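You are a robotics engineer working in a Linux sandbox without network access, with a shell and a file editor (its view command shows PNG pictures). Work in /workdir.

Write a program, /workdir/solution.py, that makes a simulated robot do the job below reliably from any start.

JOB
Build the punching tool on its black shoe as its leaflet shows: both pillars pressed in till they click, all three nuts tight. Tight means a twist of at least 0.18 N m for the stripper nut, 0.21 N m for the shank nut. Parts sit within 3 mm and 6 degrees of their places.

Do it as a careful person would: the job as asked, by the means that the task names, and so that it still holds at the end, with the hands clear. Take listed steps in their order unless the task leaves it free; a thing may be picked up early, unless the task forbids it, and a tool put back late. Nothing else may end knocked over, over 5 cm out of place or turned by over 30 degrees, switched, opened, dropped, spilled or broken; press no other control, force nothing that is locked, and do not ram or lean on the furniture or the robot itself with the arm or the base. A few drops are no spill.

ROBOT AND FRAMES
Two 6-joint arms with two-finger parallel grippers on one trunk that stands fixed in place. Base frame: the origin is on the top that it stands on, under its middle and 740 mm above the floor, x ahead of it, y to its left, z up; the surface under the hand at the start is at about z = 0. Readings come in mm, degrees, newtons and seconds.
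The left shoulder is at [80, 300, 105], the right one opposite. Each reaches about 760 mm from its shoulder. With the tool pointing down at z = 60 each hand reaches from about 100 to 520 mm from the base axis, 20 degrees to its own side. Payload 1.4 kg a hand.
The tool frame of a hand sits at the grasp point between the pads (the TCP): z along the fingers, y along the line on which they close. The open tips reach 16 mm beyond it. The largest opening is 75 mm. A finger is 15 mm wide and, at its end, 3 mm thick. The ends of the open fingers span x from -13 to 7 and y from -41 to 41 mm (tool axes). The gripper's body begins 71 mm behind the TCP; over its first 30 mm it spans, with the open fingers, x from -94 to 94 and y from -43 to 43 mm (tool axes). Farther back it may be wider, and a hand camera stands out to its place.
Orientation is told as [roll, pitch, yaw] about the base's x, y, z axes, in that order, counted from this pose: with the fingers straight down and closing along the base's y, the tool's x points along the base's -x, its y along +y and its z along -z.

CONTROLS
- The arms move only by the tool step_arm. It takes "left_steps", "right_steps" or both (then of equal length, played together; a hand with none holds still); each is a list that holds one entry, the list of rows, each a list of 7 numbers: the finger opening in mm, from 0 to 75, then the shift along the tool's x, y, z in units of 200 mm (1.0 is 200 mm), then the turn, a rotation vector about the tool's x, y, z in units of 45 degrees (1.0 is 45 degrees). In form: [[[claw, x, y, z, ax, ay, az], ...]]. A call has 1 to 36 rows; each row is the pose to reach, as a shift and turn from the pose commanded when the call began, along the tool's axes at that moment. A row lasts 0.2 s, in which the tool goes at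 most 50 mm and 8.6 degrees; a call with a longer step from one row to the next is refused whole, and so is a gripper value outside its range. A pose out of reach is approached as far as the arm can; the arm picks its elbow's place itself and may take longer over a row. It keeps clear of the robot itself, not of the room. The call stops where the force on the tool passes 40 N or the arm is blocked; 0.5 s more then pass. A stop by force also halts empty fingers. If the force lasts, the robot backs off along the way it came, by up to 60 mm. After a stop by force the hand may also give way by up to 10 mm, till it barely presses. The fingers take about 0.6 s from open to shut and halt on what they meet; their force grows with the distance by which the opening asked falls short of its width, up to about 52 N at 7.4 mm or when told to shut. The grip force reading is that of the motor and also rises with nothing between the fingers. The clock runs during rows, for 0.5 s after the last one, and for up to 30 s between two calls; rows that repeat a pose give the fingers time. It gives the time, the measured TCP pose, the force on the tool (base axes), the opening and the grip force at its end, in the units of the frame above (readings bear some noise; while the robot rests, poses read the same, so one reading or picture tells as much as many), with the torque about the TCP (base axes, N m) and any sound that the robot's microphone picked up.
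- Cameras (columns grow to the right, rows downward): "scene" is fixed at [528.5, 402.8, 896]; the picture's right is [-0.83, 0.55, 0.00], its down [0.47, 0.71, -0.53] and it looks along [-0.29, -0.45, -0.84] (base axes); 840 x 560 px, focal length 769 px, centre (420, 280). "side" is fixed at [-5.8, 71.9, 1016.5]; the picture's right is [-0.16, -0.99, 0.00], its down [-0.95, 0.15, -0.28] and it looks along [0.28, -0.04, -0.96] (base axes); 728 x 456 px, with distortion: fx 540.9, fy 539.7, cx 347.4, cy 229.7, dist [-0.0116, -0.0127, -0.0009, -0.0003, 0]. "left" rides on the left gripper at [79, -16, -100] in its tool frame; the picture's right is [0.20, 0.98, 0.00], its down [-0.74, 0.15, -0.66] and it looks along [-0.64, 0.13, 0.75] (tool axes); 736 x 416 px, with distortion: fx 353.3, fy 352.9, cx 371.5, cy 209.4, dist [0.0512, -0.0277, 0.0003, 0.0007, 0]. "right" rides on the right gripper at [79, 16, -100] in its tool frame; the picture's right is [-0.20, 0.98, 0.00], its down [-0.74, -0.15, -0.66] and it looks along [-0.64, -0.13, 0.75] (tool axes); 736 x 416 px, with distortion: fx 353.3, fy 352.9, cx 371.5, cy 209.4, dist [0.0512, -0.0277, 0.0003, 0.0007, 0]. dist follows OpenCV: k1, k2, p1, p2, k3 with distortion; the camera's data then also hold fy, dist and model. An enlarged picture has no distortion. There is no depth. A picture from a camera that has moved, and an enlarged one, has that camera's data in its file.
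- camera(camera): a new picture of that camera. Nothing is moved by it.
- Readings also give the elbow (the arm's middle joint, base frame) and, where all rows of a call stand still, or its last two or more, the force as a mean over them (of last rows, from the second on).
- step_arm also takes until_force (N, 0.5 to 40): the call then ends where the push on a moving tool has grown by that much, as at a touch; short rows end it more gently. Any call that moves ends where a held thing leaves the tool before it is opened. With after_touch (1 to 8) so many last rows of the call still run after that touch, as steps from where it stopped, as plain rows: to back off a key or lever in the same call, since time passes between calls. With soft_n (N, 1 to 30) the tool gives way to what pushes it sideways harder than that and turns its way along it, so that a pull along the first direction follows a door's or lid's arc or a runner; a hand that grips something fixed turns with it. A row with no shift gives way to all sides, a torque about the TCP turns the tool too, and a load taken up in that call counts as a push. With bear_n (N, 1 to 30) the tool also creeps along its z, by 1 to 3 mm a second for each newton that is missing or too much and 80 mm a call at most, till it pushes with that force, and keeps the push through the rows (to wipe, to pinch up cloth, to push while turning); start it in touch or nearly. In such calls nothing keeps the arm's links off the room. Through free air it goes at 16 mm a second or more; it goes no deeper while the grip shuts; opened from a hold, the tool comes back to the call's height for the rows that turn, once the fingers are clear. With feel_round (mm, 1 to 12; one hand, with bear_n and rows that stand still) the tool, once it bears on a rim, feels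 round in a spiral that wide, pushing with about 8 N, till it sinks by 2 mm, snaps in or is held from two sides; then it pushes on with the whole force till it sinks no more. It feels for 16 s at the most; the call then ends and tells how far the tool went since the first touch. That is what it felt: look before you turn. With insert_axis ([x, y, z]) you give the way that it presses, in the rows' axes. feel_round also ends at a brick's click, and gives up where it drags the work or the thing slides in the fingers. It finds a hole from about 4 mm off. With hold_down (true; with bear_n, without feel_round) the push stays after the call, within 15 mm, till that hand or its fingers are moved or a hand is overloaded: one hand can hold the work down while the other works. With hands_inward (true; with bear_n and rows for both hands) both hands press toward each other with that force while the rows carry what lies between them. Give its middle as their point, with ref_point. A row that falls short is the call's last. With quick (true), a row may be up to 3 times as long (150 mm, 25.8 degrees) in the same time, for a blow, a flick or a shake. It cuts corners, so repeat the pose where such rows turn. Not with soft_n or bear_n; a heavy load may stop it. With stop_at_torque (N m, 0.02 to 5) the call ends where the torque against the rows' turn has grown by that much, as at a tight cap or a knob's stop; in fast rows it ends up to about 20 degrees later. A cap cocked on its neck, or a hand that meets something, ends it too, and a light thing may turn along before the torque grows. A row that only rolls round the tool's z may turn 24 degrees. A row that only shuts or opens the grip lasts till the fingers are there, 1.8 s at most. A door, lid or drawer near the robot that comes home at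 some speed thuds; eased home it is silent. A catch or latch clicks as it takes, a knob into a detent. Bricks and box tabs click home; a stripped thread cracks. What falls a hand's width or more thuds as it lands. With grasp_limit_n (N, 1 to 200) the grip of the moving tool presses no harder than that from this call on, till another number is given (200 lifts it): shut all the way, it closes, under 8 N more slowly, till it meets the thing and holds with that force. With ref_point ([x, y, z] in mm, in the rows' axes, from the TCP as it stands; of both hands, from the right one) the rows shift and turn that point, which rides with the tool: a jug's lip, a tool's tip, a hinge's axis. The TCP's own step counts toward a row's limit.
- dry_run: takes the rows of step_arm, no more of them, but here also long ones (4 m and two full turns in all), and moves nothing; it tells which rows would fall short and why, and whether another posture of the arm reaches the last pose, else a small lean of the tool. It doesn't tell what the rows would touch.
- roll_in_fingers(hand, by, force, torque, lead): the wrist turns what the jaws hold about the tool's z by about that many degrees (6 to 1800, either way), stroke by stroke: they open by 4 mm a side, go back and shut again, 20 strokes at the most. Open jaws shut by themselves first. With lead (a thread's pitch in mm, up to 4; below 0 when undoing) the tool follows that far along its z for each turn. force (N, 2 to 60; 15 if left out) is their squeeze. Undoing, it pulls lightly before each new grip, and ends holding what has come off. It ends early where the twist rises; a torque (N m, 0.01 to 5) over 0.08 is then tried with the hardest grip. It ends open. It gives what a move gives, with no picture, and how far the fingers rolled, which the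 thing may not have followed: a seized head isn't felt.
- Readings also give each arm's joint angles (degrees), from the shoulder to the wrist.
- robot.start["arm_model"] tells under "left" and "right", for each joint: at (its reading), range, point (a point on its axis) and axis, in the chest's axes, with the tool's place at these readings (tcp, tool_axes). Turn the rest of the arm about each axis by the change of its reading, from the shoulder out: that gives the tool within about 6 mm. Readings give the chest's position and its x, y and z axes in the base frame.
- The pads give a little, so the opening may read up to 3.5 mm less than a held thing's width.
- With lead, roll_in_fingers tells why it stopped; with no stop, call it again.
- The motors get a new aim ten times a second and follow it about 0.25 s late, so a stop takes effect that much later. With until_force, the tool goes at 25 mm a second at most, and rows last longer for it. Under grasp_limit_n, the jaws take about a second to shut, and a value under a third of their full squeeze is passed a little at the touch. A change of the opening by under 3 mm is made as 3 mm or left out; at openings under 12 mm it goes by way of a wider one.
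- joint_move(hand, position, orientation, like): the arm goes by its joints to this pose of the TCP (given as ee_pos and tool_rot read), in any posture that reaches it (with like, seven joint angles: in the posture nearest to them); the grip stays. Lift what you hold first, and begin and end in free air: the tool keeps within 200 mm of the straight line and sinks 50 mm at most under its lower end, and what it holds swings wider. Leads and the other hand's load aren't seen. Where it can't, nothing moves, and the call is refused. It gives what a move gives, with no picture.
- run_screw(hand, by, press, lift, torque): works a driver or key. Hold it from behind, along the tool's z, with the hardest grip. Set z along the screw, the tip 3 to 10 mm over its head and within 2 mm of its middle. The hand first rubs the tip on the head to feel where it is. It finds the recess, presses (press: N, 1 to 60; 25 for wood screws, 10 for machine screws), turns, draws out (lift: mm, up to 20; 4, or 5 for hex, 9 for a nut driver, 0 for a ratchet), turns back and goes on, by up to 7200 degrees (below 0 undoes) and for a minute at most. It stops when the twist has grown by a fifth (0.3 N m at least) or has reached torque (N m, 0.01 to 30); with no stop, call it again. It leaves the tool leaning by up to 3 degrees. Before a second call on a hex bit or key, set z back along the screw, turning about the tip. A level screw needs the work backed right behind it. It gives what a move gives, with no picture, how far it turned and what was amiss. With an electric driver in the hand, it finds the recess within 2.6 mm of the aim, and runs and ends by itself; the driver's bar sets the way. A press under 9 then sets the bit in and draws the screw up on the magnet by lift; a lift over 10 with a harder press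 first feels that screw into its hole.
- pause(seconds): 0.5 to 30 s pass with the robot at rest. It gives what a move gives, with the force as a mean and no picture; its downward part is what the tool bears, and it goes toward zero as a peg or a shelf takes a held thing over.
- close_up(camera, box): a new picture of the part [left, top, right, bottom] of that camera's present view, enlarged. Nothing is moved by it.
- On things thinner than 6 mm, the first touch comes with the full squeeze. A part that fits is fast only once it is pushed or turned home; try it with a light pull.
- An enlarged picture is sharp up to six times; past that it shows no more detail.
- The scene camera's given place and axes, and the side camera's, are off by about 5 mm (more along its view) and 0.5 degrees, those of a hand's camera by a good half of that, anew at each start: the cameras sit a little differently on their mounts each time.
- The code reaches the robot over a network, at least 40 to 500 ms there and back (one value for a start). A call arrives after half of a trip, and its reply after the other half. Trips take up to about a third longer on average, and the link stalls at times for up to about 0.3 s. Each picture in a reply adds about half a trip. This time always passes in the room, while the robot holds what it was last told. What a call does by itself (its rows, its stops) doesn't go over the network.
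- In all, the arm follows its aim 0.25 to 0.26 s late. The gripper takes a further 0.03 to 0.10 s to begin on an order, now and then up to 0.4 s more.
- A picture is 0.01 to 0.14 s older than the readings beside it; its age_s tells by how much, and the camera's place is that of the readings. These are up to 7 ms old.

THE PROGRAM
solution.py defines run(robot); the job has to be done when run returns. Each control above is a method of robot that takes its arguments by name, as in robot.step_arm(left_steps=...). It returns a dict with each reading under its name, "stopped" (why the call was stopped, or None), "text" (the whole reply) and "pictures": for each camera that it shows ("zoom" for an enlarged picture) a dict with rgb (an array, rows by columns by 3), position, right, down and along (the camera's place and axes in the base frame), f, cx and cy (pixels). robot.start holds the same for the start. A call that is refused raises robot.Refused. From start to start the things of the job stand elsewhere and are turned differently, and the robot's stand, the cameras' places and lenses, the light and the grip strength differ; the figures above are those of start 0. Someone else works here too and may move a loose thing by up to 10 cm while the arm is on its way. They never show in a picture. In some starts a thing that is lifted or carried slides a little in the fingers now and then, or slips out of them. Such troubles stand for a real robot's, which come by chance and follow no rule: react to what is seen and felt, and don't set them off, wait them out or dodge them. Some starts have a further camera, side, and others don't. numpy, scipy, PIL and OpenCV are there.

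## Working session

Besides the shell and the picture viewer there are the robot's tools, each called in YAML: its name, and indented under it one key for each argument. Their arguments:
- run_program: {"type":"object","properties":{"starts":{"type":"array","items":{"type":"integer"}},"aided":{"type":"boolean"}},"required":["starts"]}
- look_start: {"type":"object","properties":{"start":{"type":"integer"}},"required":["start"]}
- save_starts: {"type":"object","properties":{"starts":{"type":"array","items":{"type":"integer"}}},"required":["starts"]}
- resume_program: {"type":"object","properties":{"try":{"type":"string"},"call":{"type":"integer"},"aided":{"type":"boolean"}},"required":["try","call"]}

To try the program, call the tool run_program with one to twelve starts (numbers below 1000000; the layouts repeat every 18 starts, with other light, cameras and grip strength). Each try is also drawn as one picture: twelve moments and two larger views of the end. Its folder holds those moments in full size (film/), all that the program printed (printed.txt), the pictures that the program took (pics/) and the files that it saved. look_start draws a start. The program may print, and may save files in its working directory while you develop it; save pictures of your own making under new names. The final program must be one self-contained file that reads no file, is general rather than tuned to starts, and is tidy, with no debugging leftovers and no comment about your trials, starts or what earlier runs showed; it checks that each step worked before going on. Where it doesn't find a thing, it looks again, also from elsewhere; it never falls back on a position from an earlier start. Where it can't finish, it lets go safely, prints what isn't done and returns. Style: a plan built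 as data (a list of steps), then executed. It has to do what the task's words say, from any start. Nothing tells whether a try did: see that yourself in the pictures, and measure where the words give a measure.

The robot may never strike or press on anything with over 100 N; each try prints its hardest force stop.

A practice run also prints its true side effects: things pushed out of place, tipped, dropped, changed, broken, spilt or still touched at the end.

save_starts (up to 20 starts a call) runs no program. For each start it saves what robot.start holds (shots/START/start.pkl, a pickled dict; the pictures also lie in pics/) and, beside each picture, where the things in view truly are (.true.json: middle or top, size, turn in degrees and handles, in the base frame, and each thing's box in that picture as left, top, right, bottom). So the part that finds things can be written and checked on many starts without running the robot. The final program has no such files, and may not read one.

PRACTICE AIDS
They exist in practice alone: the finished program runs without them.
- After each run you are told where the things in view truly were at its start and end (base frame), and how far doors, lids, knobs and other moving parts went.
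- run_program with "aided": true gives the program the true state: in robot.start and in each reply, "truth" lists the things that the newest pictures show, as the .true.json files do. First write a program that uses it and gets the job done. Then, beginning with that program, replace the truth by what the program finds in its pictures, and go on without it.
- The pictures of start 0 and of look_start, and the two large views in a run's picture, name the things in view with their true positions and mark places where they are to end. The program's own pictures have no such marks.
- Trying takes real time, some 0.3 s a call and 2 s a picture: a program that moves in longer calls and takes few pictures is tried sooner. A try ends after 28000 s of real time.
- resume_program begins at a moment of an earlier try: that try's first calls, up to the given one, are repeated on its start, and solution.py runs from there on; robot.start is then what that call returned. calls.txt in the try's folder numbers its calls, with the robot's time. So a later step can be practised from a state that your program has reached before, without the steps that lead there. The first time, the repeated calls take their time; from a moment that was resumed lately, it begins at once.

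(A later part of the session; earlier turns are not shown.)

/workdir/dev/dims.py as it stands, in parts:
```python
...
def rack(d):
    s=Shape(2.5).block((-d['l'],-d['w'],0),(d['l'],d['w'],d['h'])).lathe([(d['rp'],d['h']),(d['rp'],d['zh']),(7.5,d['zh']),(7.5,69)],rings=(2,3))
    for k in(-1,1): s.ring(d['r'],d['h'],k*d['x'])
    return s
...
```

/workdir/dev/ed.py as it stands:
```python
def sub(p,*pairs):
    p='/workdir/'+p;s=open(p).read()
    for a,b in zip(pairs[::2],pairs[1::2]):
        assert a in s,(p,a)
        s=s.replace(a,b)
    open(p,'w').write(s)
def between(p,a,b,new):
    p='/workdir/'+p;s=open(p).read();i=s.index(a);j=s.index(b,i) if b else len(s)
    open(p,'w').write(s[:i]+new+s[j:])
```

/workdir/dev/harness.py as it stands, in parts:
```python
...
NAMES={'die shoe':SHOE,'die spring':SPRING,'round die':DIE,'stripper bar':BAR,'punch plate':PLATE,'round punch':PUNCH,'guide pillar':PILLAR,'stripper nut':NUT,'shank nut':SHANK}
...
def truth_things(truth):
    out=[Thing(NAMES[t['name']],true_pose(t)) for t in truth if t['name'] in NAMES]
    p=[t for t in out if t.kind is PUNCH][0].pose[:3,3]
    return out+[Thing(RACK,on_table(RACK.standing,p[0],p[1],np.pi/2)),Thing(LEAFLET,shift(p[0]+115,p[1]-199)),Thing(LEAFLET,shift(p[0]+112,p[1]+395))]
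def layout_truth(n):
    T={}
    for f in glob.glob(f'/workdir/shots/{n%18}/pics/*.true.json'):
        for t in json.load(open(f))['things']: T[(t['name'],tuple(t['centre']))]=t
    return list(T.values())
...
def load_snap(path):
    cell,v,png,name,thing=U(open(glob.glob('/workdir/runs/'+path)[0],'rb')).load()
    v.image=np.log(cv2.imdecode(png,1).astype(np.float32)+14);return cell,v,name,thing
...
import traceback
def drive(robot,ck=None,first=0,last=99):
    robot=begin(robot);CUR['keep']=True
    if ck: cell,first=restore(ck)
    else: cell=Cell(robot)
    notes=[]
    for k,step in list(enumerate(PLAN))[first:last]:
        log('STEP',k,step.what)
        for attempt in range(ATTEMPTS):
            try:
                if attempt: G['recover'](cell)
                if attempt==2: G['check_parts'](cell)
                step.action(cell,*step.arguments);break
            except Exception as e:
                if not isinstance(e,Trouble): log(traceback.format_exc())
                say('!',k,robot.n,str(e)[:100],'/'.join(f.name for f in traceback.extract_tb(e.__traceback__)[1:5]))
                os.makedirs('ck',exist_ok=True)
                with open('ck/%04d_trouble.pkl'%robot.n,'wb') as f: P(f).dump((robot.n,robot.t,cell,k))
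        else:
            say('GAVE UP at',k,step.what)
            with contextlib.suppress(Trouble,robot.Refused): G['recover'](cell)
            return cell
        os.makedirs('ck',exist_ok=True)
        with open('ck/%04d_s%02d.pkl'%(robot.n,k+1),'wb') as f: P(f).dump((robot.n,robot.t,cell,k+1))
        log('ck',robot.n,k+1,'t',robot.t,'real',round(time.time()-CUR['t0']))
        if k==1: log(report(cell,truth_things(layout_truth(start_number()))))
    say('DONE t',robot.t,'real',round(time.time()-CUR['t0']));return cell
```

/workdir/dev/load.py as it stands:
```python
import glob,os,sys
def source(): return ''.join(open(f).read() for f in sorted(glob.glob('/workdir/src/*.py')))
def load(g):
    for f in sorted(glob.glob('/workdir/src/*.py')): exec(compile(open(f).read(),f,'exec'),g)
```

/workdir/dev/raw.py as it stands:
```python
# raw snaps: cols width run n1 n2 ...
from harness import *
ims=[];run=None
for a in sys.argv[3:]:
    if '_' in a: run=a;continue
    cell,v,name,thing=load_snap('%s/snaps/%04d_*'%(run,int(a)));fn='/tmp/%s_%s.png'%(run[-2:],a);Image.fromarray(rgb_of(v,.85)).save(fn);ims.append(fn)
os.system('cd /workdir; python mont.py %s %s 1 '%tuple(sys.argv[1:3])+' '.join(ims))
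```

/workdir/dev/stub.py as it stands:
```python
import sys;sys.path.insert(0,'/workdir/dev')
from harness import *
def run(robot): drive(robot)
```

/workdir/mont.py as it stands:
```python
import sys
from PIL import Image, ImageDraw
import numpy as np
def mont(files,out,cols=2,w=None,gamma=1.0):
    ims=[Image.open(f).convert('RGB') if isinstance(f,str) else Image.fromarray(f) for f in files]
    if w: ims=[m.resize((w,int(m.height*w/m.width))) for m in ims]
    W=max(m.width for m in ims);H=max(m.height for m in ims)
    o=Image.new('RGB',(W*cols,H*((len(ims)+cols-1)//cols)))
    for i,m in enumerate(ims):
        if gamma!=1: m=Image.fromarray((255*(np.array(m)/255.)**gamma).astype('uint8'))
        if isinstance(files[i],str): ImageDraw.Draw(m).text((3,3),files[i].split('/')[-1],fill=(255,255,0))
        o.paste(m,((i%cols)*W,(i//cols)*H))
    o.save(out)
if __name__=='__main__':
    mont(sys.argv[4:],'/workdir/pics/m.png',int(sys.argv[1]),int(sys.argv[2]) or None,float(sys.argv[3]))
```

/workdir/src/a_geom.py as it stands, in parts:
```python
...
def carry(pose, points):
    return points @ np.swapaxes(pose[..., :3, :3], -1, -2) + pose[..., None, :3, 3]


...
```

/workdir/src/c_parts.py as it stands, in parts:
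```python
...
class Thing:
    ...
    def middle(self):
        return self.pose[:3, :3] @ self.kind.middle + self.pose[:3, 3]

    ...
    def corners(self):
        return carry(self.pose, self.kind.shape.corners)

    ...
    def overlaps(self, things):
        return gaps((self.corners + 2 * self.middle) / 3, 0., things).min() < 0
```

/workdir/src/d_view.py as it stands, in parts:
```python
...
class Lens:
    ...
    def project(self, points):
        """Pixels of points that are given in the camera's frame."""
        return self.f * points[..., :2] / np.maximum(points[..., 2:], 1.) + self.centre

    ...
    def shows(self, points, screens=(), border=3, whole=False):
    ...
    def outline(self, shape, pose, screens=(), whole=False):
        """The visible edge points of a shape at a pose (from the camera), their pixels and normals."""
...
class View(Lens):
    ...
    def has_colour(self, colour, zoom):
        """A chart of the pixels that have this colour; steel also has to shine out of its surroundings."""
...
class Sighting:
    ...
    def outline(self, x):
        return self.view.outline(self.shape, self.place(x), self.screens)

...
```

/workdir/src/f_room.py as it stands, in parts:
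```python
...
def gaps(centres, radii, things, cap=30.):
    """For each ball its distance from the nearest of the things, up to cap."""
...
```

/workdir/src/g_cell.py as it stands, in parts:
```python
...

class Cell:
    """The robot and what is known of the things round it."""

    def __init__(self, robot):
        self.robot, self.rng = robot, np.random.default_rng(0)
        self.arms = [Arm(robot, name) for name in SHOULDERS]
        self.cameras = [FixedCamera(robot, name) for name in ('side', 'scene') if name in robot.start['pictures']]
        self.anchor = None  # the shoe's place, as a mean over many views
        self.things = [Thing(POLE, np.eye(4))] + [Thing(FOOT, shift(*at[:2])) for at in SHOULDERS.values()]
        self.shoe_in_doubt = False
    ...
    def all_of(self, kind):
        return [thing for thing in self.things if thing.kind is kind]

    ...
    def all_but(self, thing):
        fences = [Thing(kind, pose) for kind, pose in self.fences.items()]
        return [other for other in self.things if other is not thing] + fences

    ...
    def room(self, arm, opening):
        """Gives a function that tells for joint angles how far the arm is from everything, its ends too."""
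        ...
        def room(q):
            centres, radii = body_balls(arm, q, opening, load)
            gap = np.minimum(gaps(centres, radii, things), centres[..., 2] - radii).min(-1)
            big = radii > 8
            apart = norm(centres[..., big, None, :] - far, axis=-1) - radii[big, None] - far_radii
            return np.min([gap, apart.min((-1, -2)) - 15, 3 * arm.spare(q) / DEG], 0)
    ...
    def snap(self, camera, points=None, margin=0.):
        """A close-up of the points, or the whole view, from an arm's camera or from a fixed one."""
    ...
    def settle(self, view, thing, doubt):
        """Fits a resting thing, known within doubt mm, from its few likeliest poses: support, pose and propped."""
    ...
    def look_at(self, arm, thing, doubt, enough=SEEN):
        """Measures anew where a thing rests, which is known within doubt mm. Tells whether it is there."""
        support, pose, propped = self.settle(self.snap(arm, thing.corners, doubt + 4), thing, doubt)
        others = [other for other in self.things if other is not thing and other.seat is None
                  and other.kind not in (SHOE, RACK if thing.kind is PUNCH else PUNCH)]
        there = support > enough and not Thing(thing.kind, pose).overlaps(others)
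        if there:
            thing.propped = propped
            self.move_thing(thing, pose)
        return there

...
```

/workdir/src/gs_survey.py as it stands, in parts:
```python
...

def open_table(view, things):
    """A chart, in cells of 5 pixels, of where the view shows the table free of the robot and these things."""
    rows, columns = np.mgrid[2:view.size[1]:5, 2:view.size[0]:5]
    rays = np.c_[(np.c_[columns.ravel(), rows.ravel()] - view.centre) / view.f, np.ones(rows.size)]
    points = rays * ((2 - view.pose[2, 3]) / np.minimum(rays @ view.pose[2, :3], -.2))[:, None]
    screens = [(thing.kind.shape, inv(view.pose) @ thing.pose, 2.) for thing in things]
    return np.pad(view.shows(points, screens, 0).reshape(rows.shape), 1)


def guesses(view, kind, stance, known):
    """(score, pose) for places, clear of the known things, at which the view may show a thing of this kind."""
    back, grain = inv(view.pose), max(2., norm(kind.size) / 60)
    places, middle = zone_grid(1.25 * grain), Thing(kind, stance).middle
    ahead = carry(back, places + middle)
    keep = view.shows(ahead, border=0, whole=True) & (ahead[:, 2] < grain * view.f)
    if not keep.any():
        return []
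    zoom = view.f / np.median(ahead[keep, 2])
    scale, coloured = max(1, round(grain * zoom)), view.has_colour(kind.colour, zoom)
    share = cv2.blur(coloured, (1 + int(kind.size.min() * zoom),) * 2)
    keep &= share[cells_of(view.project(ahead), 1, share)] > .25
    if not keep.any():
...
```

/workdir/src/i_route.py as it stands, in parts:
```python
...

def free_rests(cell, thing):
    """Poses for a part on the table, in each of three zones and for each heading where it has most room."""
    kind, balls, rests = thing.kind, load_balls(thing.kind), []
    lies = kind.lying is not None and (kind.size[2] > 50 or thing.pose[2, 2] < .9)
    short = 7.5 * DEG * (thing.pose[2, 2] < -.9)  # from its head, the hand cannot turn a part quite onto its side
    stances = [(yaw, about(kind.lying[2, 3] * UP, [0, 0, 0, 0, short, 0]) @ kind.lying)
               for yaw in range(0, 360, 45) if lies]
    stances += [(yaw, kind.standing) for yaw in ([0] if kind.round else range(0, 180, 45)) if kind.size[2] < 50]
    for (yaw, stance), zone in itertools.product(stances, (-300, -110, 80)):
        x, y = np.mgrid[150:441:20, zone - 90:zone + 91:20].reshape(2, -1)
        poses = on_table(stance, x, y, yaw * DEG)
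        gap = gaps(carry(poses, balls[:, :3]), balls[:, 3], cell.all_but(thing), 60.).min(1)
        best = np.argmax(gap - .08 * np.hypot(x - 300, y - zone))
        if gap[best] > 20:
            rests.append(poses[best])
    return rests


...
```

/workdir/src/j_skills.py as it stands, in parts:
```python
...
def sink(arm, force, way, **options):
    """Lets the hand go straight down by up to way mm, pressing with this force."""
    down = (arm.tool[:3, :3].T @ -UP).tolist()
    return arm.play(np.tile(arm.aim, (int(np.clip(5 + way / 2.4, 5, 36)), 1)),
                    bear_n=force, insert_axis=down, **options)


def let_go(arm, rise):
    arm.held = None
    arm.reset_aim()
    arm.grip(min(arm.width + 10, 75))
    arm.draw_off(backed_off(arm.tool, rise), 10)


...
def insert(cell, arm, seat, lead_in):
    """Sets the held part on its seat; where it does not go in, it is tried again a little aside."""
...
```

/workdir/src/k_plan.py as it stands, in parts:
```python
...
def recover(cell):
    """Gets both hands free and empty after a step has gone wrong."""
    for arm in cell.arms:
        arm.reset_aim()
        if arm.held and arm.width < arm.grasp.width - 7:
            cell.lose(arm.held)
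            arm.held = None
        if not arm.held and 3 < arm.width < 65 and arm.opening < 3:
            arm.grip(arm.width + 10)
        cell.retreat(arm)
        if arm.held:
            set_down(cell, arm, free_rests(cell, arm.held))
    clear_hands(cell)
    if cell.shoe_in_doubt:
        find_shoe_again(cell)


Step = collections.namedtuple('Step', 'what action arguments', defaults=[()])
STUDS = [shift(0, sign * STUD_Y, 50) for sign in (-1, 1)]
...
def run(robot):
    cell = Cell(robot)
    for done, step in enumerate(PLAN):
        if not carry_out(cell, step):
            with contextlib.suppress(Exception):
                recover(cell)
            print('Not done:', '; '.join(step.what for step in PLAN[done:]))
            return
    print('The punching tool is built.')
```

```bash
cd /workdir && cat > /tmp/e.py <<'E'
from ed import *
sub('src/g_cell.py',
'''        there = support > enough and not Thing(thing.kind, pose).overlaps(others)
        if there:''','''        found = Thing(thing.kind, pose)
        there = support > enough and not found.overlaps(others)
        if there and thing.kind is NUT:
            there = stands_alone(view, found, [other for other in self.things if other is not thing])
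        if there:''',
'''        support, pose, propped = self.settle(self.snap(arm, thing.corners, doubt + 4), thing, doubt)
''','''        view = self.snap(arm, thing.corners, doubt + 4)
        support, pose, propped = self.settle(view, thing, doubt)
''',
'''class Cell:
''','''def open_table(view, things):
    """A chart, in cells of 5 pixels, of where the view shows the table free of the robot and these things."""
    rows, columns = np.mgrid[2:view.size[1]:5, 2:view.size[0]:5]
    rays = np.c_[(np.c_[columns.ravel(), rows.ravel()] - view.centre) / view.f, np.ones(rows.size)]
    points = rays * ((2 - view.pose[2, 3]) / np.minimum(rays @ view.pose[2, :3], -.2))[:, None]
    screens = [(thing.kind.shape, inv(view.pose) @ thing.pose, 2.) for thing in things]
    return np.pad(view.shows(points, screens, 0).reshape(rows.shape), 1)


def stands_alone(view, thing, others):
    """Tells whether a thing's colour ends at its outline; a spring's coil that passes for a nut fails this."""
    ahead = view.outline(thing.kind.shape, inv(view.pose) @ thing.pose, whole=True)[1]
    zoom, rim = view.f / ahead[:, 2].mean(), cv2.convexHull(view.project(ahead).astype(np.int32))
    outside = cv2.fillConvexPoly(np.ones(view.size[::-1], np.uint8), rim, 0)
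    away = cv2.distanceTransform(outside, cv2.DIST_L2, 3)[2::5, 2::5] / zoom
    spilt = view.has_colour(thing.kind.colour, zoom)[3:-1:5, 3:-1:5] * open_table(view, others)[1:-1, 1:-1]
    return spilt[(away > 1.5) & (away < 6)].mean() < .07


class Cell:
''')
between('src/gs_survey.py','def open_table','def guesses','')
sub('src/i_route.py','''def free_rests(cell, thing):
    """Poses for a part on the table, in each of three zones and for each heading where it has most room."""
''','''def free_rests(cell, thing, tilt=0.):
    """Poses on the table for a part held at this tilt: in three zones, for each heading, where it has most room."""
''','''(kind.size[2] > 50 or thing.pose[2, 2] < .9)''','''(kind.size[2] > 50 or thing.pose[2, 2] < .9 or abs(tilt) > 35 * DEG)''')
sub('src/k_plan.py','free_rests(cell, arm.held))','free_rests(cell, arm.held, arm.grasp.tilt))',
'''            with contextlib.suppress(Exception):
                recover(cell)
            print(''','''            give_up(cell)
            print(''',
'''Step = coll''','''def give_up(cell):
    """Ends with empty hands; a part for which no place is found is lowered onto what is below it."""
    with contextlib.suppress(Exception):
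        recover(cell)
    for arm in cell.arms:
        if arm.held:
            with contextlib.suppress(Exception):
                for _ in range(1 + int(arm.held.middle[2] / 70)):
                    sink(arm, 3, 70)
                let_go(arm, APPROACH)


Step = coll''')
sub('dev/harness.py','def drive(robot,ck=None,first=0,last=99):','def drive(robot,ck=None,first=0,last=99):\n    rec=bool(ck and "trouble" in ck)',
"if attempt: G['recover'](cell)","if attempt or rec: rec=False;G['recover'](cell)")
E
dev/py /tmp/e.py && cat > /tmp/a.py <<'E'
from harness import *
for n in ('046_start79/snaps/0631_*','046_start79/snaps/0637_*','045_start79/snaps/0516_*','045_start79/snaps/0522_*'):
    cell,v,name,thing=load_snap(n)
    s,pose,pr=cell.settle(v,thing,16);t=time.time();print(s,stands_alone(v,Thing(NUT,pose),[t for t in cell.things if norm(t.middle-thing.middle)>1]),time.time()-t)
E
dev/py /tmp/a.py; cat > solution.py <<'E'
import sys;sys.path.insert(0,'/workdir/dev')
from harness import *
def run(robot): drive(robot,ck='043_start76/ck/0313_trouble.pkl',last=8)
E
```

```text
0.7528727650642395 False 0.07799291610717773
0.5578203201293945 False 0.0632023811340332
0.9129089713096619 True 0.06872892379760742
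0.8388065099716187 True 0.0615694522857666
```

resume_program:
  try: "043_start76"
  call: 313

```text
start 76: the program ran to its end; ended at 612 s after 143 calls; force stops 0; side effects: none; picture: runs/047_start76/film.png
truly, at the start (base frame, mm): die shoe middle [324.0, -172.0, 28.0], turned -89.0 degrees; die spring middle [473.0, 90.0, 22.0], turned -54.0 degrees; die spring middle [215.0, -190.0, 22.0], turned -120.0 degrees; round die middle [341.0, 153.0, 11.0], turned 73.0 degrees; stripper bar middle [270.0, -318.0, 5.0], turned 172.0 degrees; punch plate middle [176.0, -421.0, 13.0], turned -69.0 degrees; round punch middle [400.0, 45.0, 37.0], turned -90.0 degrees; guide pillar middle [431.0, -28.0, 11.0], turned -144.0 degrees; stripper nut middle [417.0, -160.0, 7.0], turned -113.0 degrees; guide pillar middle [249.0, 60.0, 11.0], turned -86.0 degrees; stripper nut middle [425.0, -227.0, 7.0], turned 93.0 degrees; shank nut middle [378.0, -431.0, 15.0], turned 151.0 degrees; hexagon stone middle [386.0, 278.0, 9.0], turned -76.0 degrees; round stone middle [384.0, 222.0, 10.0], turned -90.0 degrees; hexagon stone middle [278.0, 220.0, 9.0], turned -50.0 degrees; punching tool leaflet middle [588.0, -196.0, 133.0], turned -82.0 degrees
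truly, at the end (base frame, mm): die shoe middle [324.0, -172.0, 28.0], turned -89.0 degrees; die spring middle [473.0, 90.0, 22.0], turned -54.0 degrees; die spring middle [215.0, -190.0, 22.0], turned -120.0 degrees; round die middle [324.0, -172.0, 21.0], turned 179.0 degrees; stripper bar middle [323.0, -173.0, 39.0], turned 91.0 degrees; punch plate middle [176.0, -421.0, 13.0], turned -69.0 degrees; round punch middle [400.0, 45.0, 37.0], turned -90.0 degrees; guide pillar middle [431.0, -28.0, 11.0], turned -144.0 degrees; stripper nut middle [354.0, -172.0, 51.0], turned 179.0 degrees; guide pillar middle [249.0, 60.0, 11.0], turned -86.0 degrees; stripper nut middle [294.0, -173.0, 51.0], turned 87.0 degrees; shank nut middle [378.0, -431.0, 15.0], turned 151.0 degrees; punching tool leaflet middle [588.0, -196.0, 133.0], turned -82.0 degrees; square stone middle [280.0, 280.0, 9.0], turned -70.0 degrees; hexagon stone middle [278.0, 220.0, 9.0], turned -50.0 degrees; small round stone middle [332.0, 250.0, 9.0], turned -90.0 degrees
DONE t 611.8 real 259
```

```bash
cd /workdir && grep -E "^(LEG|LOOK|SEAT|STEP|>>)|settle" runs/047_start76/log.txt | cut -c1-150; ls runs/047_start76/snaps | tr '\n' ' '; N=$(ls runs/047_start76/snaps | grep -E "look_at|check_seat|go_in" | cut -c1-4 | sed 's/^0*//' | tr '\n' ' '); dev/py dev/raw.py 3 400 047_start76 $N
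```

```text
STEP 6 put on the second stripper nut
   settle 0.79
LOOK stripper nut [ 447.5 -140.     7. ] [-0.92 -0.59 -0.1 ] True False
LEG stripper nut left tilt 135 cost 8.9 [310.   156.94  13.51] 2s
   settle 0.96
LOOK stripper nut [ 446.58 -140.59    6.9 ] [1.2  0.85 0.31] True False
   settle 0.33
LOOK stripper nut [310.  150.   12.6] [0. 0. 0.] False False
   settle 0.5
LOOK stripper nut [310.  150.   12.6] [0. 0. 0.] False False
   settle 0.46
LOOK stripper nut [310.  150.   12.6] [0. 0. 0.] False False
   settle 0.79
LOOK stripper nut [310. 170.   7.] [ 0.13 -0.26 -0.3 ] True False
LEG stripper nut right tilt 22 cost 2.6 seat 0s
   settle 0.81
LOOK stripper nut [310.13 169.74   6.7 ] [0.43 0.19 0.66] True False
SEAT stripper nut True True
STEP 7 tighten the second stripper nut
>> DONE t 611.8 real 259
0320_scan.pkl 0323_scan.pkl 0326_look_at.pkl 0332_look_at.pkl 0338_take.pkl 0341_bring_over.pkl 0350_look_at.pkl 0353_look_at.pkl 0356_look_at.pkl 0359_scan.pkl 0362_scan.pkl 0365_scan.pkl 0368_look_at.pkl 0374_look_at.pkl 0380_take.pkl 0384_look.pkl 0387_look.pkl 0397_check_seat.pkl 0401_go_in.pkl 
python3.13: can't open file '/workdir/dev/dev/raw.py': [Errno 2] No such file or directory
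```

View /workdir/pics/m.png

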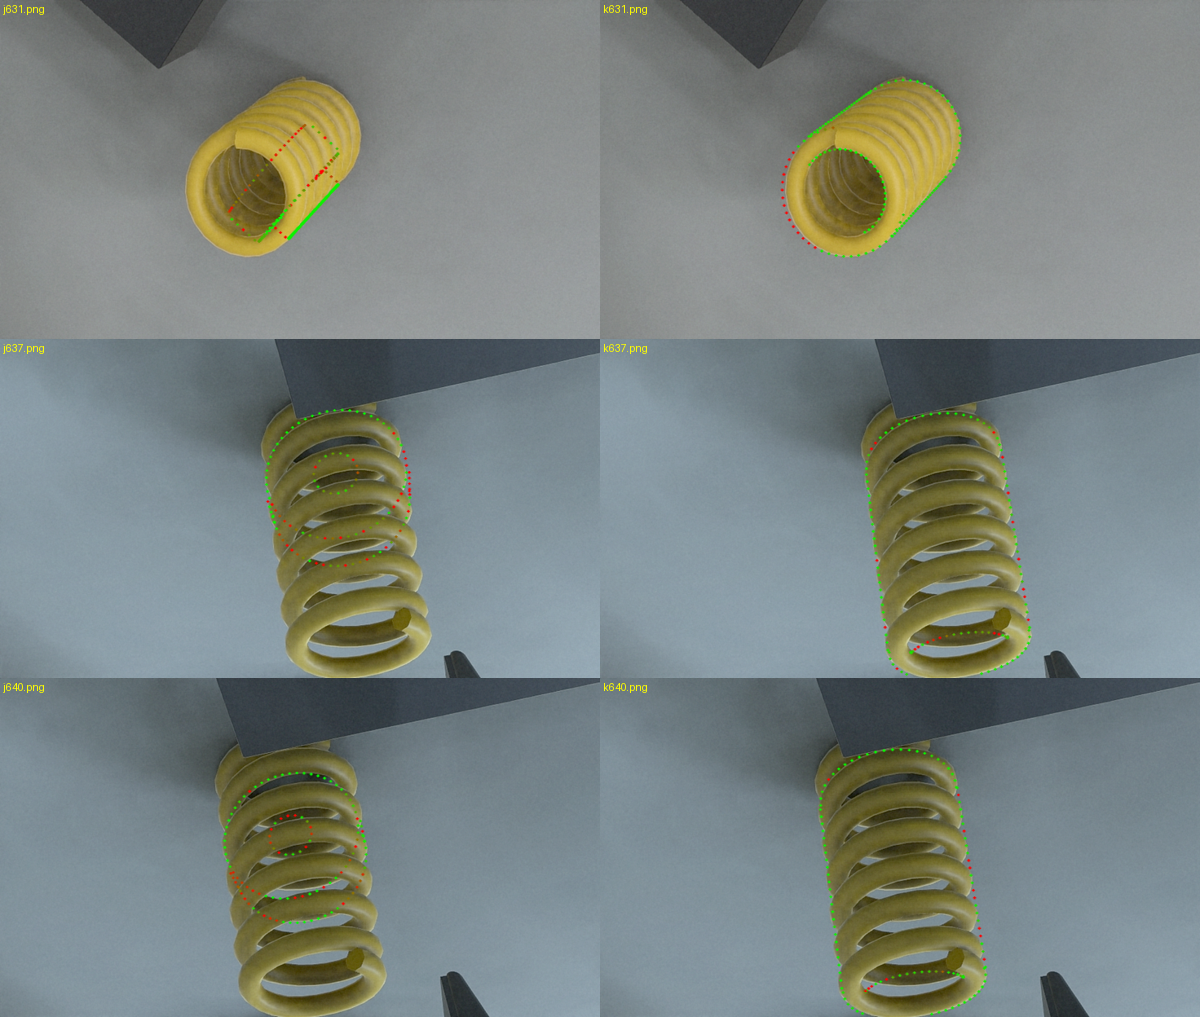

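```bash
cd /workdir && dev/py /workdir/dev/raw.py 3 400 047_start76 326 338 341 350 374 401
```

```text
(no output)
```

View /workdir/pics/m.png

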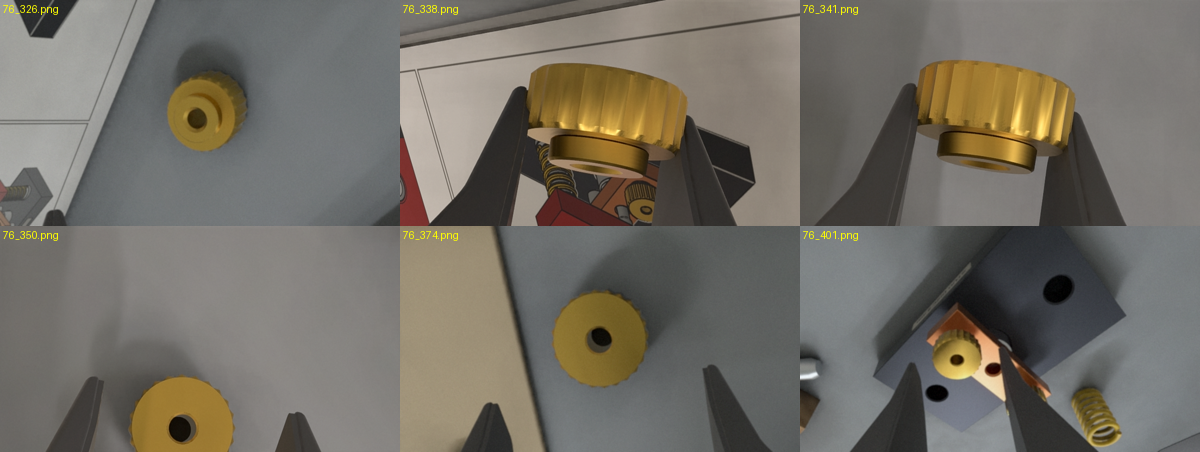

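```bash
cd /workdir && cat > /tmp/a.py <<'E'
from harness import *
for n in range(18):
    L=layout_truth(n);T=truth_things(L)
    o=[(t['name'][:12],t['centre'][:2]) for t in L if t['name'] not in NAMES and 'stone' not in t['name']]
    st=np.array([t['centre'] for t in L if 'stone' in t['name']]).reshape(-1,3)
    P=np.vstack([t.corners for t in T if t.kind is not LEAFLET])
    print(n,'parts x',P[:,0].min().round(),P[:,0].max().round(),'y',P[:,1].min().round(),P[:,1].max().round(),'rack',[t.middle[:2] for t in T if t.kind is RACK][0],'stones',st[:,1].min(initial=999),o)
E
dev/py /tmp/a.py
```

```text
0 parts x 43.0 494.0 y -305.0 216.0 rack [400. 145.] stones 320.0 [('necklace lea', [609.0, 540.0])]
1 parts x -32.0 400.0 y -463.0 216.0 rack [300. 145.] stones 320.0 []
2 parts x 33.0 477.0 y -350.0 223.0 rack [400. 145.] stones 320.0 []
3 parts x 81.0 422.0 y -472.0 208.0 rack [350.  95.] stones 272.0 []
4 parts x 129.0 491.0 y -499.0 170.0 rack [400.  45.] stones 222.0 []
5 parts x 68.0 489.0 y -300.0 316.0 rack [400. 245.] stones 420.0 []
6 parts x 101.0 453.0 y -446.0 143.0 rack [350.  45.] stones 222.0 [('necklace lea', [559.0, 440.0])]
7 parts x 63.0 450.0 y -414.0 282.0 rack [400. 145.] stones 320.0 []
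8 parts x 78.0 518.0 y -349.0 216.0 rack [400. 145.] stones 320.0 []
9 parts x 112.0 469.0 y -462.0 293.0 rack [350. 145.] stones 320.0 []
10 parts x 102.0 466.0 y -515.0 176.0 rack [400.  45.] stones 222.0 []
11 parts x 112.0 523.0 y -450.0 130.0 rack [400.  -5.] stones 172.0 []
12 parts x 61.0 373.0 y -314.0 266.0 rack [350. 195.] stones 370.0 []
13 parts x 122.0 499.0 y -488.0 184.0 rack [400.  45.] stones 222.0 []
14 parts x 105.0 487.0 y -350.0 232.0 rack [400. 145.] stones 320.0 []
15 parts x 134.0 484.0 y -315.0 216.0 rack [400. 145.] stones 320.0 []
16 parts x -20.0 435.0 y -224.0 308.0 rack [350. 145.] stones 320.0 []
17 parts x 103.0 491.0 y -489.0 125.0 rack [400.  45.] stones 222.0 []
```

View /workdir/shots/4/pics/000_scene.png

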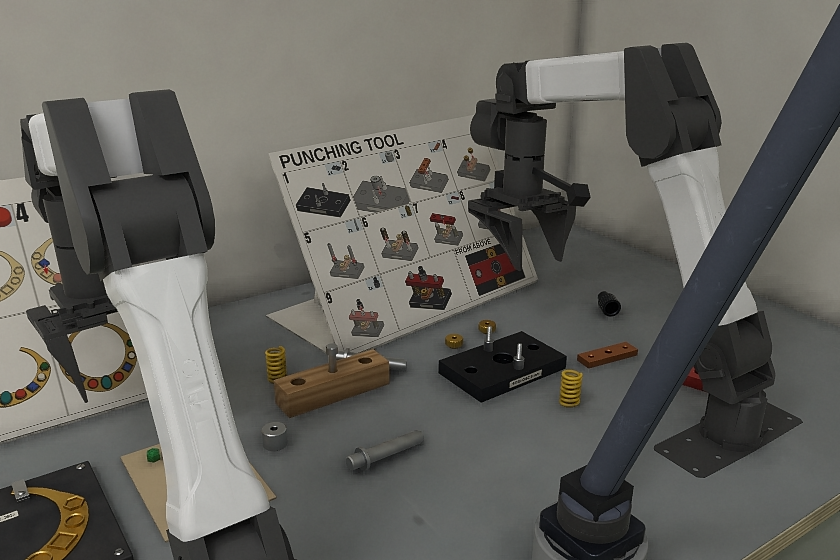

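```bash
cd /workdir && cat > /tmp/e.py <<'E'
from ed import *
sub('src/i_route.py','''        gap = gaps(carry(poses, balls[:, :3]), balls[:, 3], cell.all_but(thing), 60.).min(1)
''','''        centres = carry(poses, balls[:, :3])
        gap = np.minimum(gaps(centres, balls[:, 3], cell.all_but(thing), 60.), border - centres[..., 1]).min(1)
''','''    for (yaw, stance), zone in''','''    border = max((rack.corners[:, 1].max() + 50 for rack in cell.all_of(RACK)), default=100)  # of the work place
    for (yaw, stance), zone in''')
E
dev/py /tmp/e.py; cp dev/stub.py solution.py
```

```text
(no output)
```

run_program:
  starts: [66,67,69,70,71,94]

```text
start 66: the program ran to its end; ended at 1420 s after 807 calls; force stops 0; side effects: none; picture: runs/048_start66/film.png
truly, at the start (base frame, mm): die shoe middle [268.0, -26.0, 28.0], turned -87.0 degrees; die spring middle [312.0, 240.0, 22.0], turned -42.0 degrees; die spring middle [254.0, 225.0, 22.0], turned -53.0 degrees; round die middle [351.0, 53.0, 11.0], turned 113.0 degrees; stripper bar middle [160.0, 80.0, 5.0], turned -30.0 degrees; punch plate middle [216.0, -236.0, 13.0], turned -106.0 degrees; round punch middle [350.0, 195.0, 37.0], turned -90.0 degrees; guide pillar middle [287.0, 101.0, 11.0], turned 102.0 degrees; stripper nut middle [79.0, -54.0, 7.0], turned -138.0 degrees; guide pillar middle [159.0, 183.0, 11.0], turned 142.0 degrees; stripper nut middle [324.0, -195.0, 7.0], turned -8.0 degrees; shank nut middle [346.0, -293.0, 15.0], turned 40.0 degrees; round stone middle [334.0, 372.0, 10.0], turned -90.0 degrees; hexagon stone middle [336.0, 428.0, 9.0], turned -76.0 degrees; small round stone middle [282.0, 400.0, 9.0], turned -90.0 degrees; hexagon stone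 middle [228.0, 370.0, 9.0], turned -50.0 degrees
truly, at the end (base frame, mm): die shoe middle [268.0, -26.0, 28.0], turned -87.0 degrees; die spring middle [272.0, -82.0, 46.0], turned -70.0 degrees; die spring middle [266.0, 29.0, 46.0], turned -62.0 degrees; round die middle [268.0, -26.0, 21.0], turned 70.0 degrees; stripper bar middle [269.0, -26.0, 39.0], turned 93.0 degrees; punch plate middle [268.0, -26.0, 81.0], turned -88.0 degrees; round punch middle [268.0, -26.0, 72.0], turned -118.0 degrees; guide pillar middle [271.0, -81.0, 55.0], turned -177.0 degrees; stripper nut middle [298.0, -25.0, 51.0], turned -114.0 degrees; guide pillar middle [265.0, 29.0, 55.0], turned 167.0 degrees; stripper nut middle [238.0, -28.0, 51.0], turned -23.0 degrees; shank nut middle [268.0, -26.0, 107.0], turned 144.0 degrees; hexagon stone middle [228.0, 370.0, 9.0], turned -50.0 degrees; square stone middle [230.0, 430.0, 9.0], turned -70.0 degrees; small round stone middle [282.0, 400.0, 9.0], turned -90.0 degrees; round stone middle [334.0, 372.0, 10.0], turned -90.0 degrees
! 2 225 the die does not go onto its seat mount/attempt/insert
DONE t 1419.8 real 1797

start 67: the program ran to its end; ended at 1160 s after 1006 calls; force stops 0; side effects: none; picture: runs/048_start67/film.png
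truly, at the start (base frame, mm): die shoe middle [343.0, -198.0, 28.0], turned -90.0 degrees; die spring middle [150.0, -59.0, 22.0], turned -4.0 degrees; die spring middle [235.0, 66.0, 22.0], turned 98.0 degrees; round die middle [155.0, 94.0, 11.0], turned -83.0 degrees; stripper bar middle [403.0, -447.0, 5.0], turned 42.0 degrees; punch plate middle [196.0, -174.0, 13.0], turned -118.0 degrees; round punch middle [400.0, 45.0, 37.0], turned -90.0 degrees; guide pillar middle [301.0, 23.0, 11.0], turned -99.0 degrees; stripper nut middle [313.0, -415.0, 7.0], turned 147.0 degrees; guide pillar middle [486.0, 134.0, 11.0], turned 90.0 degrees; stripper nut middle [138.0, -435.0, 7.0], turned -72.0 degrees; shank nut middle [438.0, -219.0, 15.0], turned -52.0 degrees; hexagon stone middle [386.0, 278.0, 9.0], turned -76.0 degrees; round stone middle [384.0, 222.0, 10.0], turned -90.0 degrees; square stone middle [280.0, 280.0, 9.0], turned -70.0 degrees; punching tool leaflet middle [604.0, -159.0, 133.0], turned -89.0 degrees
truly, at the end (base frame, mm): die shoe middle [343.0, -198.0, 28.0], turned -89.0 degrees; die spring middle [343.0, -143.0, 46.0], turned 176.0 degrees; die spring middle [344.0, -254.0, 46.0], turned 70.0 degrees; round die middle [343.0, -198.0, 21.0], turned -68.0 degrees; stripper bar middle [343.0, -198.0, 39.0], turned 91.0 degrees; punch plate middle [343.0, -198.0, 81.0], turned 90.0 degrees; round punch middle [343.0, -199.0, 72.0], turned -106.0 degrees; guide pillar middle [344.0, -253.0, 55.0], turned -104.0 degrees; stripper nut middle [313.0, -199.0, 51.0], turned 156.0 degrees; guide pillar middle [342.0, -143.0, 55.0], turned -165.0 degrees; stripper nut middle [373.0, -198.0, 51.0], turned 37.0 degrees; shank nut middle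 [343.0, -198.0, 107.0], turned 109.0 degrees; square stone middle [280.0, 280.0, 9.0], turned -70.0 degrees; hexagon stone middle [278.0, 220.0, 9.0], turned -50.0 degrees; small round stone middle [332.0, 250.0, 9.0], turned -90.0 degrees; hexagon stone middle [386.0, 278.0, 9.0], turned -76.0 degrees
! 3 232 the stripper bar has slipped out of the fingers mount/attempt/insert/travel
! 12 605 the spring does not get to its seat mount
! 12 654 the spring does not get to its seat mount
! 12 723 the spring does not get to its seat mount
! 12 772 the spring does not get to its seat mount
! 12 821 the spring does not get to its seat mount
DONE t 1159.5 real 1565

start 69: the program ran to its end; ended at 1292 s after 895 calls; force stops 0; side effects: none; picture: runs/048_start69/film.png
truly, at the start (base frame, mm): die shoe middle [346.0, -54.0, 28.0], turned -93.0 degrees; die spring middle [235.0, 124.0, 22.0], turned -121.0 degrees; die spring middle [453.0, 70.0, 22.0], turned -26.0 degrees; round die middle [333.0, 93.0, 11.0], turned -177.0 degrees; stripper bar middle [450.0, -71.0, 5.0], turned 147.0 degrees; punch plate middle [208.0, -239.0, 13.0], turned -34.0 degrees; round punch middle [400.0, 145.0, 37.0], turned -90.0 degrees; guide pillar middle [263.0, -98.0, 11.0], turned -32.0 degrees; stripper nut middle [459.0, -182.0, 7.0], turned 129.0 degrees; guide pillar middle [209.0, -45.0, 11.0], turned 79.0 degrees; stripper nut middle [261.0, -39.0, 7.0], turned -13.0 degrees; shank nut middle [385.0, -295.0, 15.0], turned 145.0 degrees; round stone middle [384.0, 322.0, 10.0], turned -90.0 degrees; hexagon stone middle [386.0, 378.0, 9.0], turned -76.0 degrees; small round stone middle [332.0, 350.0, 9.0], turned -90.0 degrees; hexagon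 stone middle [278.0, 320.0, 9.0], turned -50.0 degrees
truly, at the end (base frame, mm): die shoe middle [346.0, -54.0, 28.0], turned -93.0 degrees; die spring middle [235.0, 124.0, 22.0], turned -121.0 degrees; die spring middle [453.0, 70.0, 22.0], turned -26.0 degrees; round die middle [310.0, 90.0, 11.0], turned 108.0 degrees; stripper bar middle [450.0, -71.0, 5.0], turned 147.0 degrees; punch plate middle [208.0, -239.0, 13.0], turned -34.0 degrees; round punch middle [400.0, 145.0, 37.0], turned -90.0 degrees; guide pillar middle [263.0, -98.0, 11.0], turned -32.0 degrees; stripper nut middle [459.0, -182.0, 7.0], turned 129.0 degrees; guide pillar middle [209.0, -45.0, 11.0], turned 79.0 degrees; stripper nut middle [261.0, -39.0, 7.0], turned -13.0 degrees; shank nut middle [385.0, -295.0, 15.0], turned 145.0 degrees; square stone middle [280.0, 380.0, 9.0], turned -70.0 degrees; hexagon stone middle [278.0, 320.0, 9.0], turned -50.0 degrees; small round stone middle [332.0, 350.0, 9.0], turned -90.0 degrees; round stone middle [384.0, 322.0, 10.0], turned -90.0 degrees
! 2 220 the die does not go onto its seat mount/attempt/insert
! 2 315 the die does not go onto its seat mount/attempt/insert
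! 2 448 the die does not go onto its seat mount/attempt/insert
! 2 543 the die does not go onto its seat mount/attempt/insert
! 2 642 the die does not go onto its seat mount/attempt/insert
! 2 739 the die does not go onto its seat mount/attempt/insert
! 2 764 the fingers missed the die mount/take
! 2 872 the die does not go onto its seat mount/attempt/insert
GAVE UP at 2 set the die into the shoe

start 70: the program ran to its end; ended at 1120 s after 799 calls; force stops 0; side effects: none; picture: runs/048_start70/film.png
truly, at the start (base frame, mm): die shoe middle [340.0, -19.0, 28.0], turned 134.0 degrees; die spring middle [394.0, 294.0, 22.0], turned -177.0 degrees; die spring middle [114.0, 207.0, 22.0], turned 88.0 degrees; round die middle [276.0, 136.0, 11.0], turned 115.0 degrees; stripper bar middle [205.0, -46.0, 5.0], turned -34.0 degrees; punch plate middle [141.0, -147.0, 13.0], turned 13.0 degrees; round punch middle [350.0, 145.0, 37.0], turned -90.0 degrees; guide pillar middle [164.0, 79.0, 11.0], turned 93.0 degrees; stripper nut middle [417.0, -185.0, 7.0], turned -41.0 degrees; guide pillar middle [112.0, 123.0, 11.0], turned 21.0 degrees; stripper nut middle [306.0, -206.0, 7.0], turned 143.0 degrees; shank nut middle [-4.0, -101.0, 15.0], turned -93.0 degrees; round stone middle [334.0, 322.0, 10.0], turned -90.0 degrees; hexagon stone middle [336.0, 378.0, 9.0], turned -76.0 degrees; small round stone middle [282.0, 350.0, 9.0], turned -90.0 degrees; hexagon stone middle [228.0, 320.0, 9.0], turned -50.0 degrees
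truly, at the end (base frame, mm): die shoe middle [340.0, -19.0, 28.0], turned 134.0 degrees; die spring middle [302.0, 20.0, 46.0], turned -89.0 degrees; die spring middle [378.0, -58.0, 46.0], turned 41.0 degrees; stripper bar middle [340.0, -19.0, 39.0], turned -46.0 degrees; punch plate middle [340.0, -19.0, 81.0], turned -46.0 degrees; round punch middle [340.0, -19.0, 72.0], turned -108.0 degrees; guide pillar middle [301.0, 20.0, 55.0], turned -165.0 degrees; stripper nut middle [361.0, 2.0, 51.0], turned -35.0 degrees; guide pillar middle [378.0, -59.0, 55.0], turned -84.0 degrees; stripper nut middle [318.0, -40.0, 51.0], turned 88.0 degrees; shank nut middle [340.0, -19.0, 107.0], turned 168.0 degrees; square stone middle [230.0, 380.0, 9.0], turned -70.0 degrees; hexagon stone middle [228.0, 320.0, 9.0], turned -50.0 degrees; small round stone middle [282.0, 350.0, 9.0], turned -90.0 degrees; hexagon stone middle [336.0, 378.0, 9.0], turned -76.0 degrees; round stone middle [334.0, 322.0, 10.0], turned -90.0 degrees
! 14 555 the punch plate has slipped out of the fingers mount/attempt/insert/travel
! 14 589 the right hand has no room to hold the punch plate mount/attempt/insert/init
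DONE t 1120.0 real 1701

start 71: the program ran to its end; ended at 1097 s after 657 calls; force stops 0; side effects: none; picture: runs/048_start71/film.png
truly, at the start (base frame, mm): die shoe middle [326.0, -230.0, 28.0], turned 179.0 degrees; die spring middle [280.0, 29.0, 22.0], turned 126.0 degrees; die spring middle [410.0, -143.0, 22.0], turned 105.0 degrees; round die middle [301.0, -116.0, 11.0], turned -72.0 degrees; stripper bar middle [327.0, -360.0, 5.0], turned -170.0 degrees; punch plate middle [165.0, -415.0, 13.0], turned 54.0 degrees; round punch middle [400.0, 45.0, 37.0], turned -90.0 degrees; guide pillar middle [222.0, 102.0, 11.0], turned 159.0 degrees; stripper nut middle [433.0, -424.0, 7.0], turned 48.0 degrees; guide pillar middle [440.0, -51.0, 11.0], turned -170.0 degrees; stripper nut middle [397.0, -364.0, 7.0], turned -95.0 degrees; shank nut middle [155.0, -141.0, 15.0], turned 43.0 degrees; hexagon stone middle [386.0, 278.0, 9.0], turned -76.0 degrees; round stone middle [384.0, 222.0, 10.0], turned -90.0 degrees; small round stone middle [332.0, 250.0, 9.0], turned -90.0 degrees; square stone middle [280.0, 280.0, 9.0], turned -70.0 degrees
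truly, at the end (base frame, mm): die shoe middle [326.0, -230.0, 28.0], turned 179.0 degrees; die spring middle [382.0, -231.0, 46.0], turned 65.0 degrees; die spring middle [271.0, -229.0, 46.0], turned 58.0 degrees; round die middle [327.0, -231.0, 21.0], turned -148.0 degrees; stripper bar middle [326.0, -230.0, 39.0], turned 179.0 degrees; punch plate middle [326.0, -231.0, 81.0], turned 179.0 degrees; round punch middle [326.0, -230.0, 72.0], turned -123.0 degrees; guide pillar middle [271.0, -229.0, 55.0], turned -123.0 degrees; stripper nut middle [327.0, -200.0, 51.0], turned 54.0 degrees; guide pillar middle [381.0, -231.0, 55.0], turned -106.0 degrees; stripper nut middle [326.0, -260.0, 51.0], turned -120.0 degrees; shank nut middle [326.0, -231.0, 107.0], turned -148.0 degrees; square stone middle [280.0, 280.0, 9.0], turned -70.0 degrees; hexagon stone middle [278.0, 220.0, 9.0], turned -50.0 degrees; small round stone middle [332.0, 250.0, 9.0], turned -90.0 degrees; hexagon stone middle [386.0, 278.0, 9.0], turned -76.0 degrees
DONE t 1096.6 real 1560

start 94: the program ran to its end; ended at 964 s after 712 calls; force stops 0; side effects: none; picture: runs/048_start94/film.png
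truly, at the start (base frame, mm): die shoe middle [324.0, -172.0, 28.0], turned -89.0 degrees; die spring middle [473.0, 90.0, 22.0], turned -54.0 degrees; die spring middle [215.0, -190.0, 22.0], turned -120.0 degrees; round die middle [341.0, 153.0, 11.0], turned 73.0 degrees; stripper bar middle [270.0, -318.0, 5.0], turned 172.0 degrees; punch plate middle [176.0, -421.0, 13.0], turned -69.0 degrees; round punch middle [400.0, 45.0, 37.0], turned -90.0 degrees; guide pillar middle [431.0, -28.0, 11.0], turned -144.0 degrees; stripper nut middle [417.0, -160.0, 7.0], turned -113.0 degrees; guide pillar middle [249.0, 60.0, 11.0], turned -86.0 degrees; stripper nut middle [425.0, -227.0, 7.0], turned 93.0 degrees; shank nut middle [378.0, -431.0, 15.0], turned 151.0 degrees; hexagon stone middle [386.0, 278.0, 9.0], turned -76.0 degrees; round stone middle [384.0, 222.0, 10.0], turned -90.0 degrees; small round stone middle [332.0, 250.0, 9.0], turned -90.0 degrees; square stone middle [280.0, 280.0, 9.0], turned -70.0 degrees
truly, at the end (base frame, mm): die shoe middle [324.0, -172.0, 28.0], turned -89.0 degrees; die spring middle [325.0, -227.0, 46.0], turned 38.0 degrees; die spring middle [323.0, -117.0, 46.0], turned -74.0 degrees; round die middle [324.0, -172.0, 21.0], turned 179.0 degrees; stripper bar middle [324.0, -173.0, 39.0], turned -89.0 degrees; punch plate middle [324.0, -172.0, 81.0], turned -89.0 degrees; round punch middle [324.0, -172.0, 72.0], turned -106.0 degrees; guide pillar middle [323.0, -117.0, 55.0], turned 152.0 degrees; stripper nut middle [354.0, -172.0, 51.0], turned -121.0 degrees; guide pillar middle [325.0, -227.0, 55.0], turned -103.0 degrees; stripper nut middle [294.0, -173.0, 51.0], turned 83.0 degrees; shank nut middle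 [324.0, -172.0, 107.0], turned 160.0 degrees; square stone middle [280.0, 280.0, 9.0], turned -70.0 degrees; hexagon stone middle [278.0, 220.0, 9.0], turned -50.0 degrees; small round stone middle [332.0, 250.0, 9.0], turned -90.0 degrees; hexagon stone middle [386.0, 278.0, 9.0], turned -76.0 degrees
DONE t 963.5 real 1396
```

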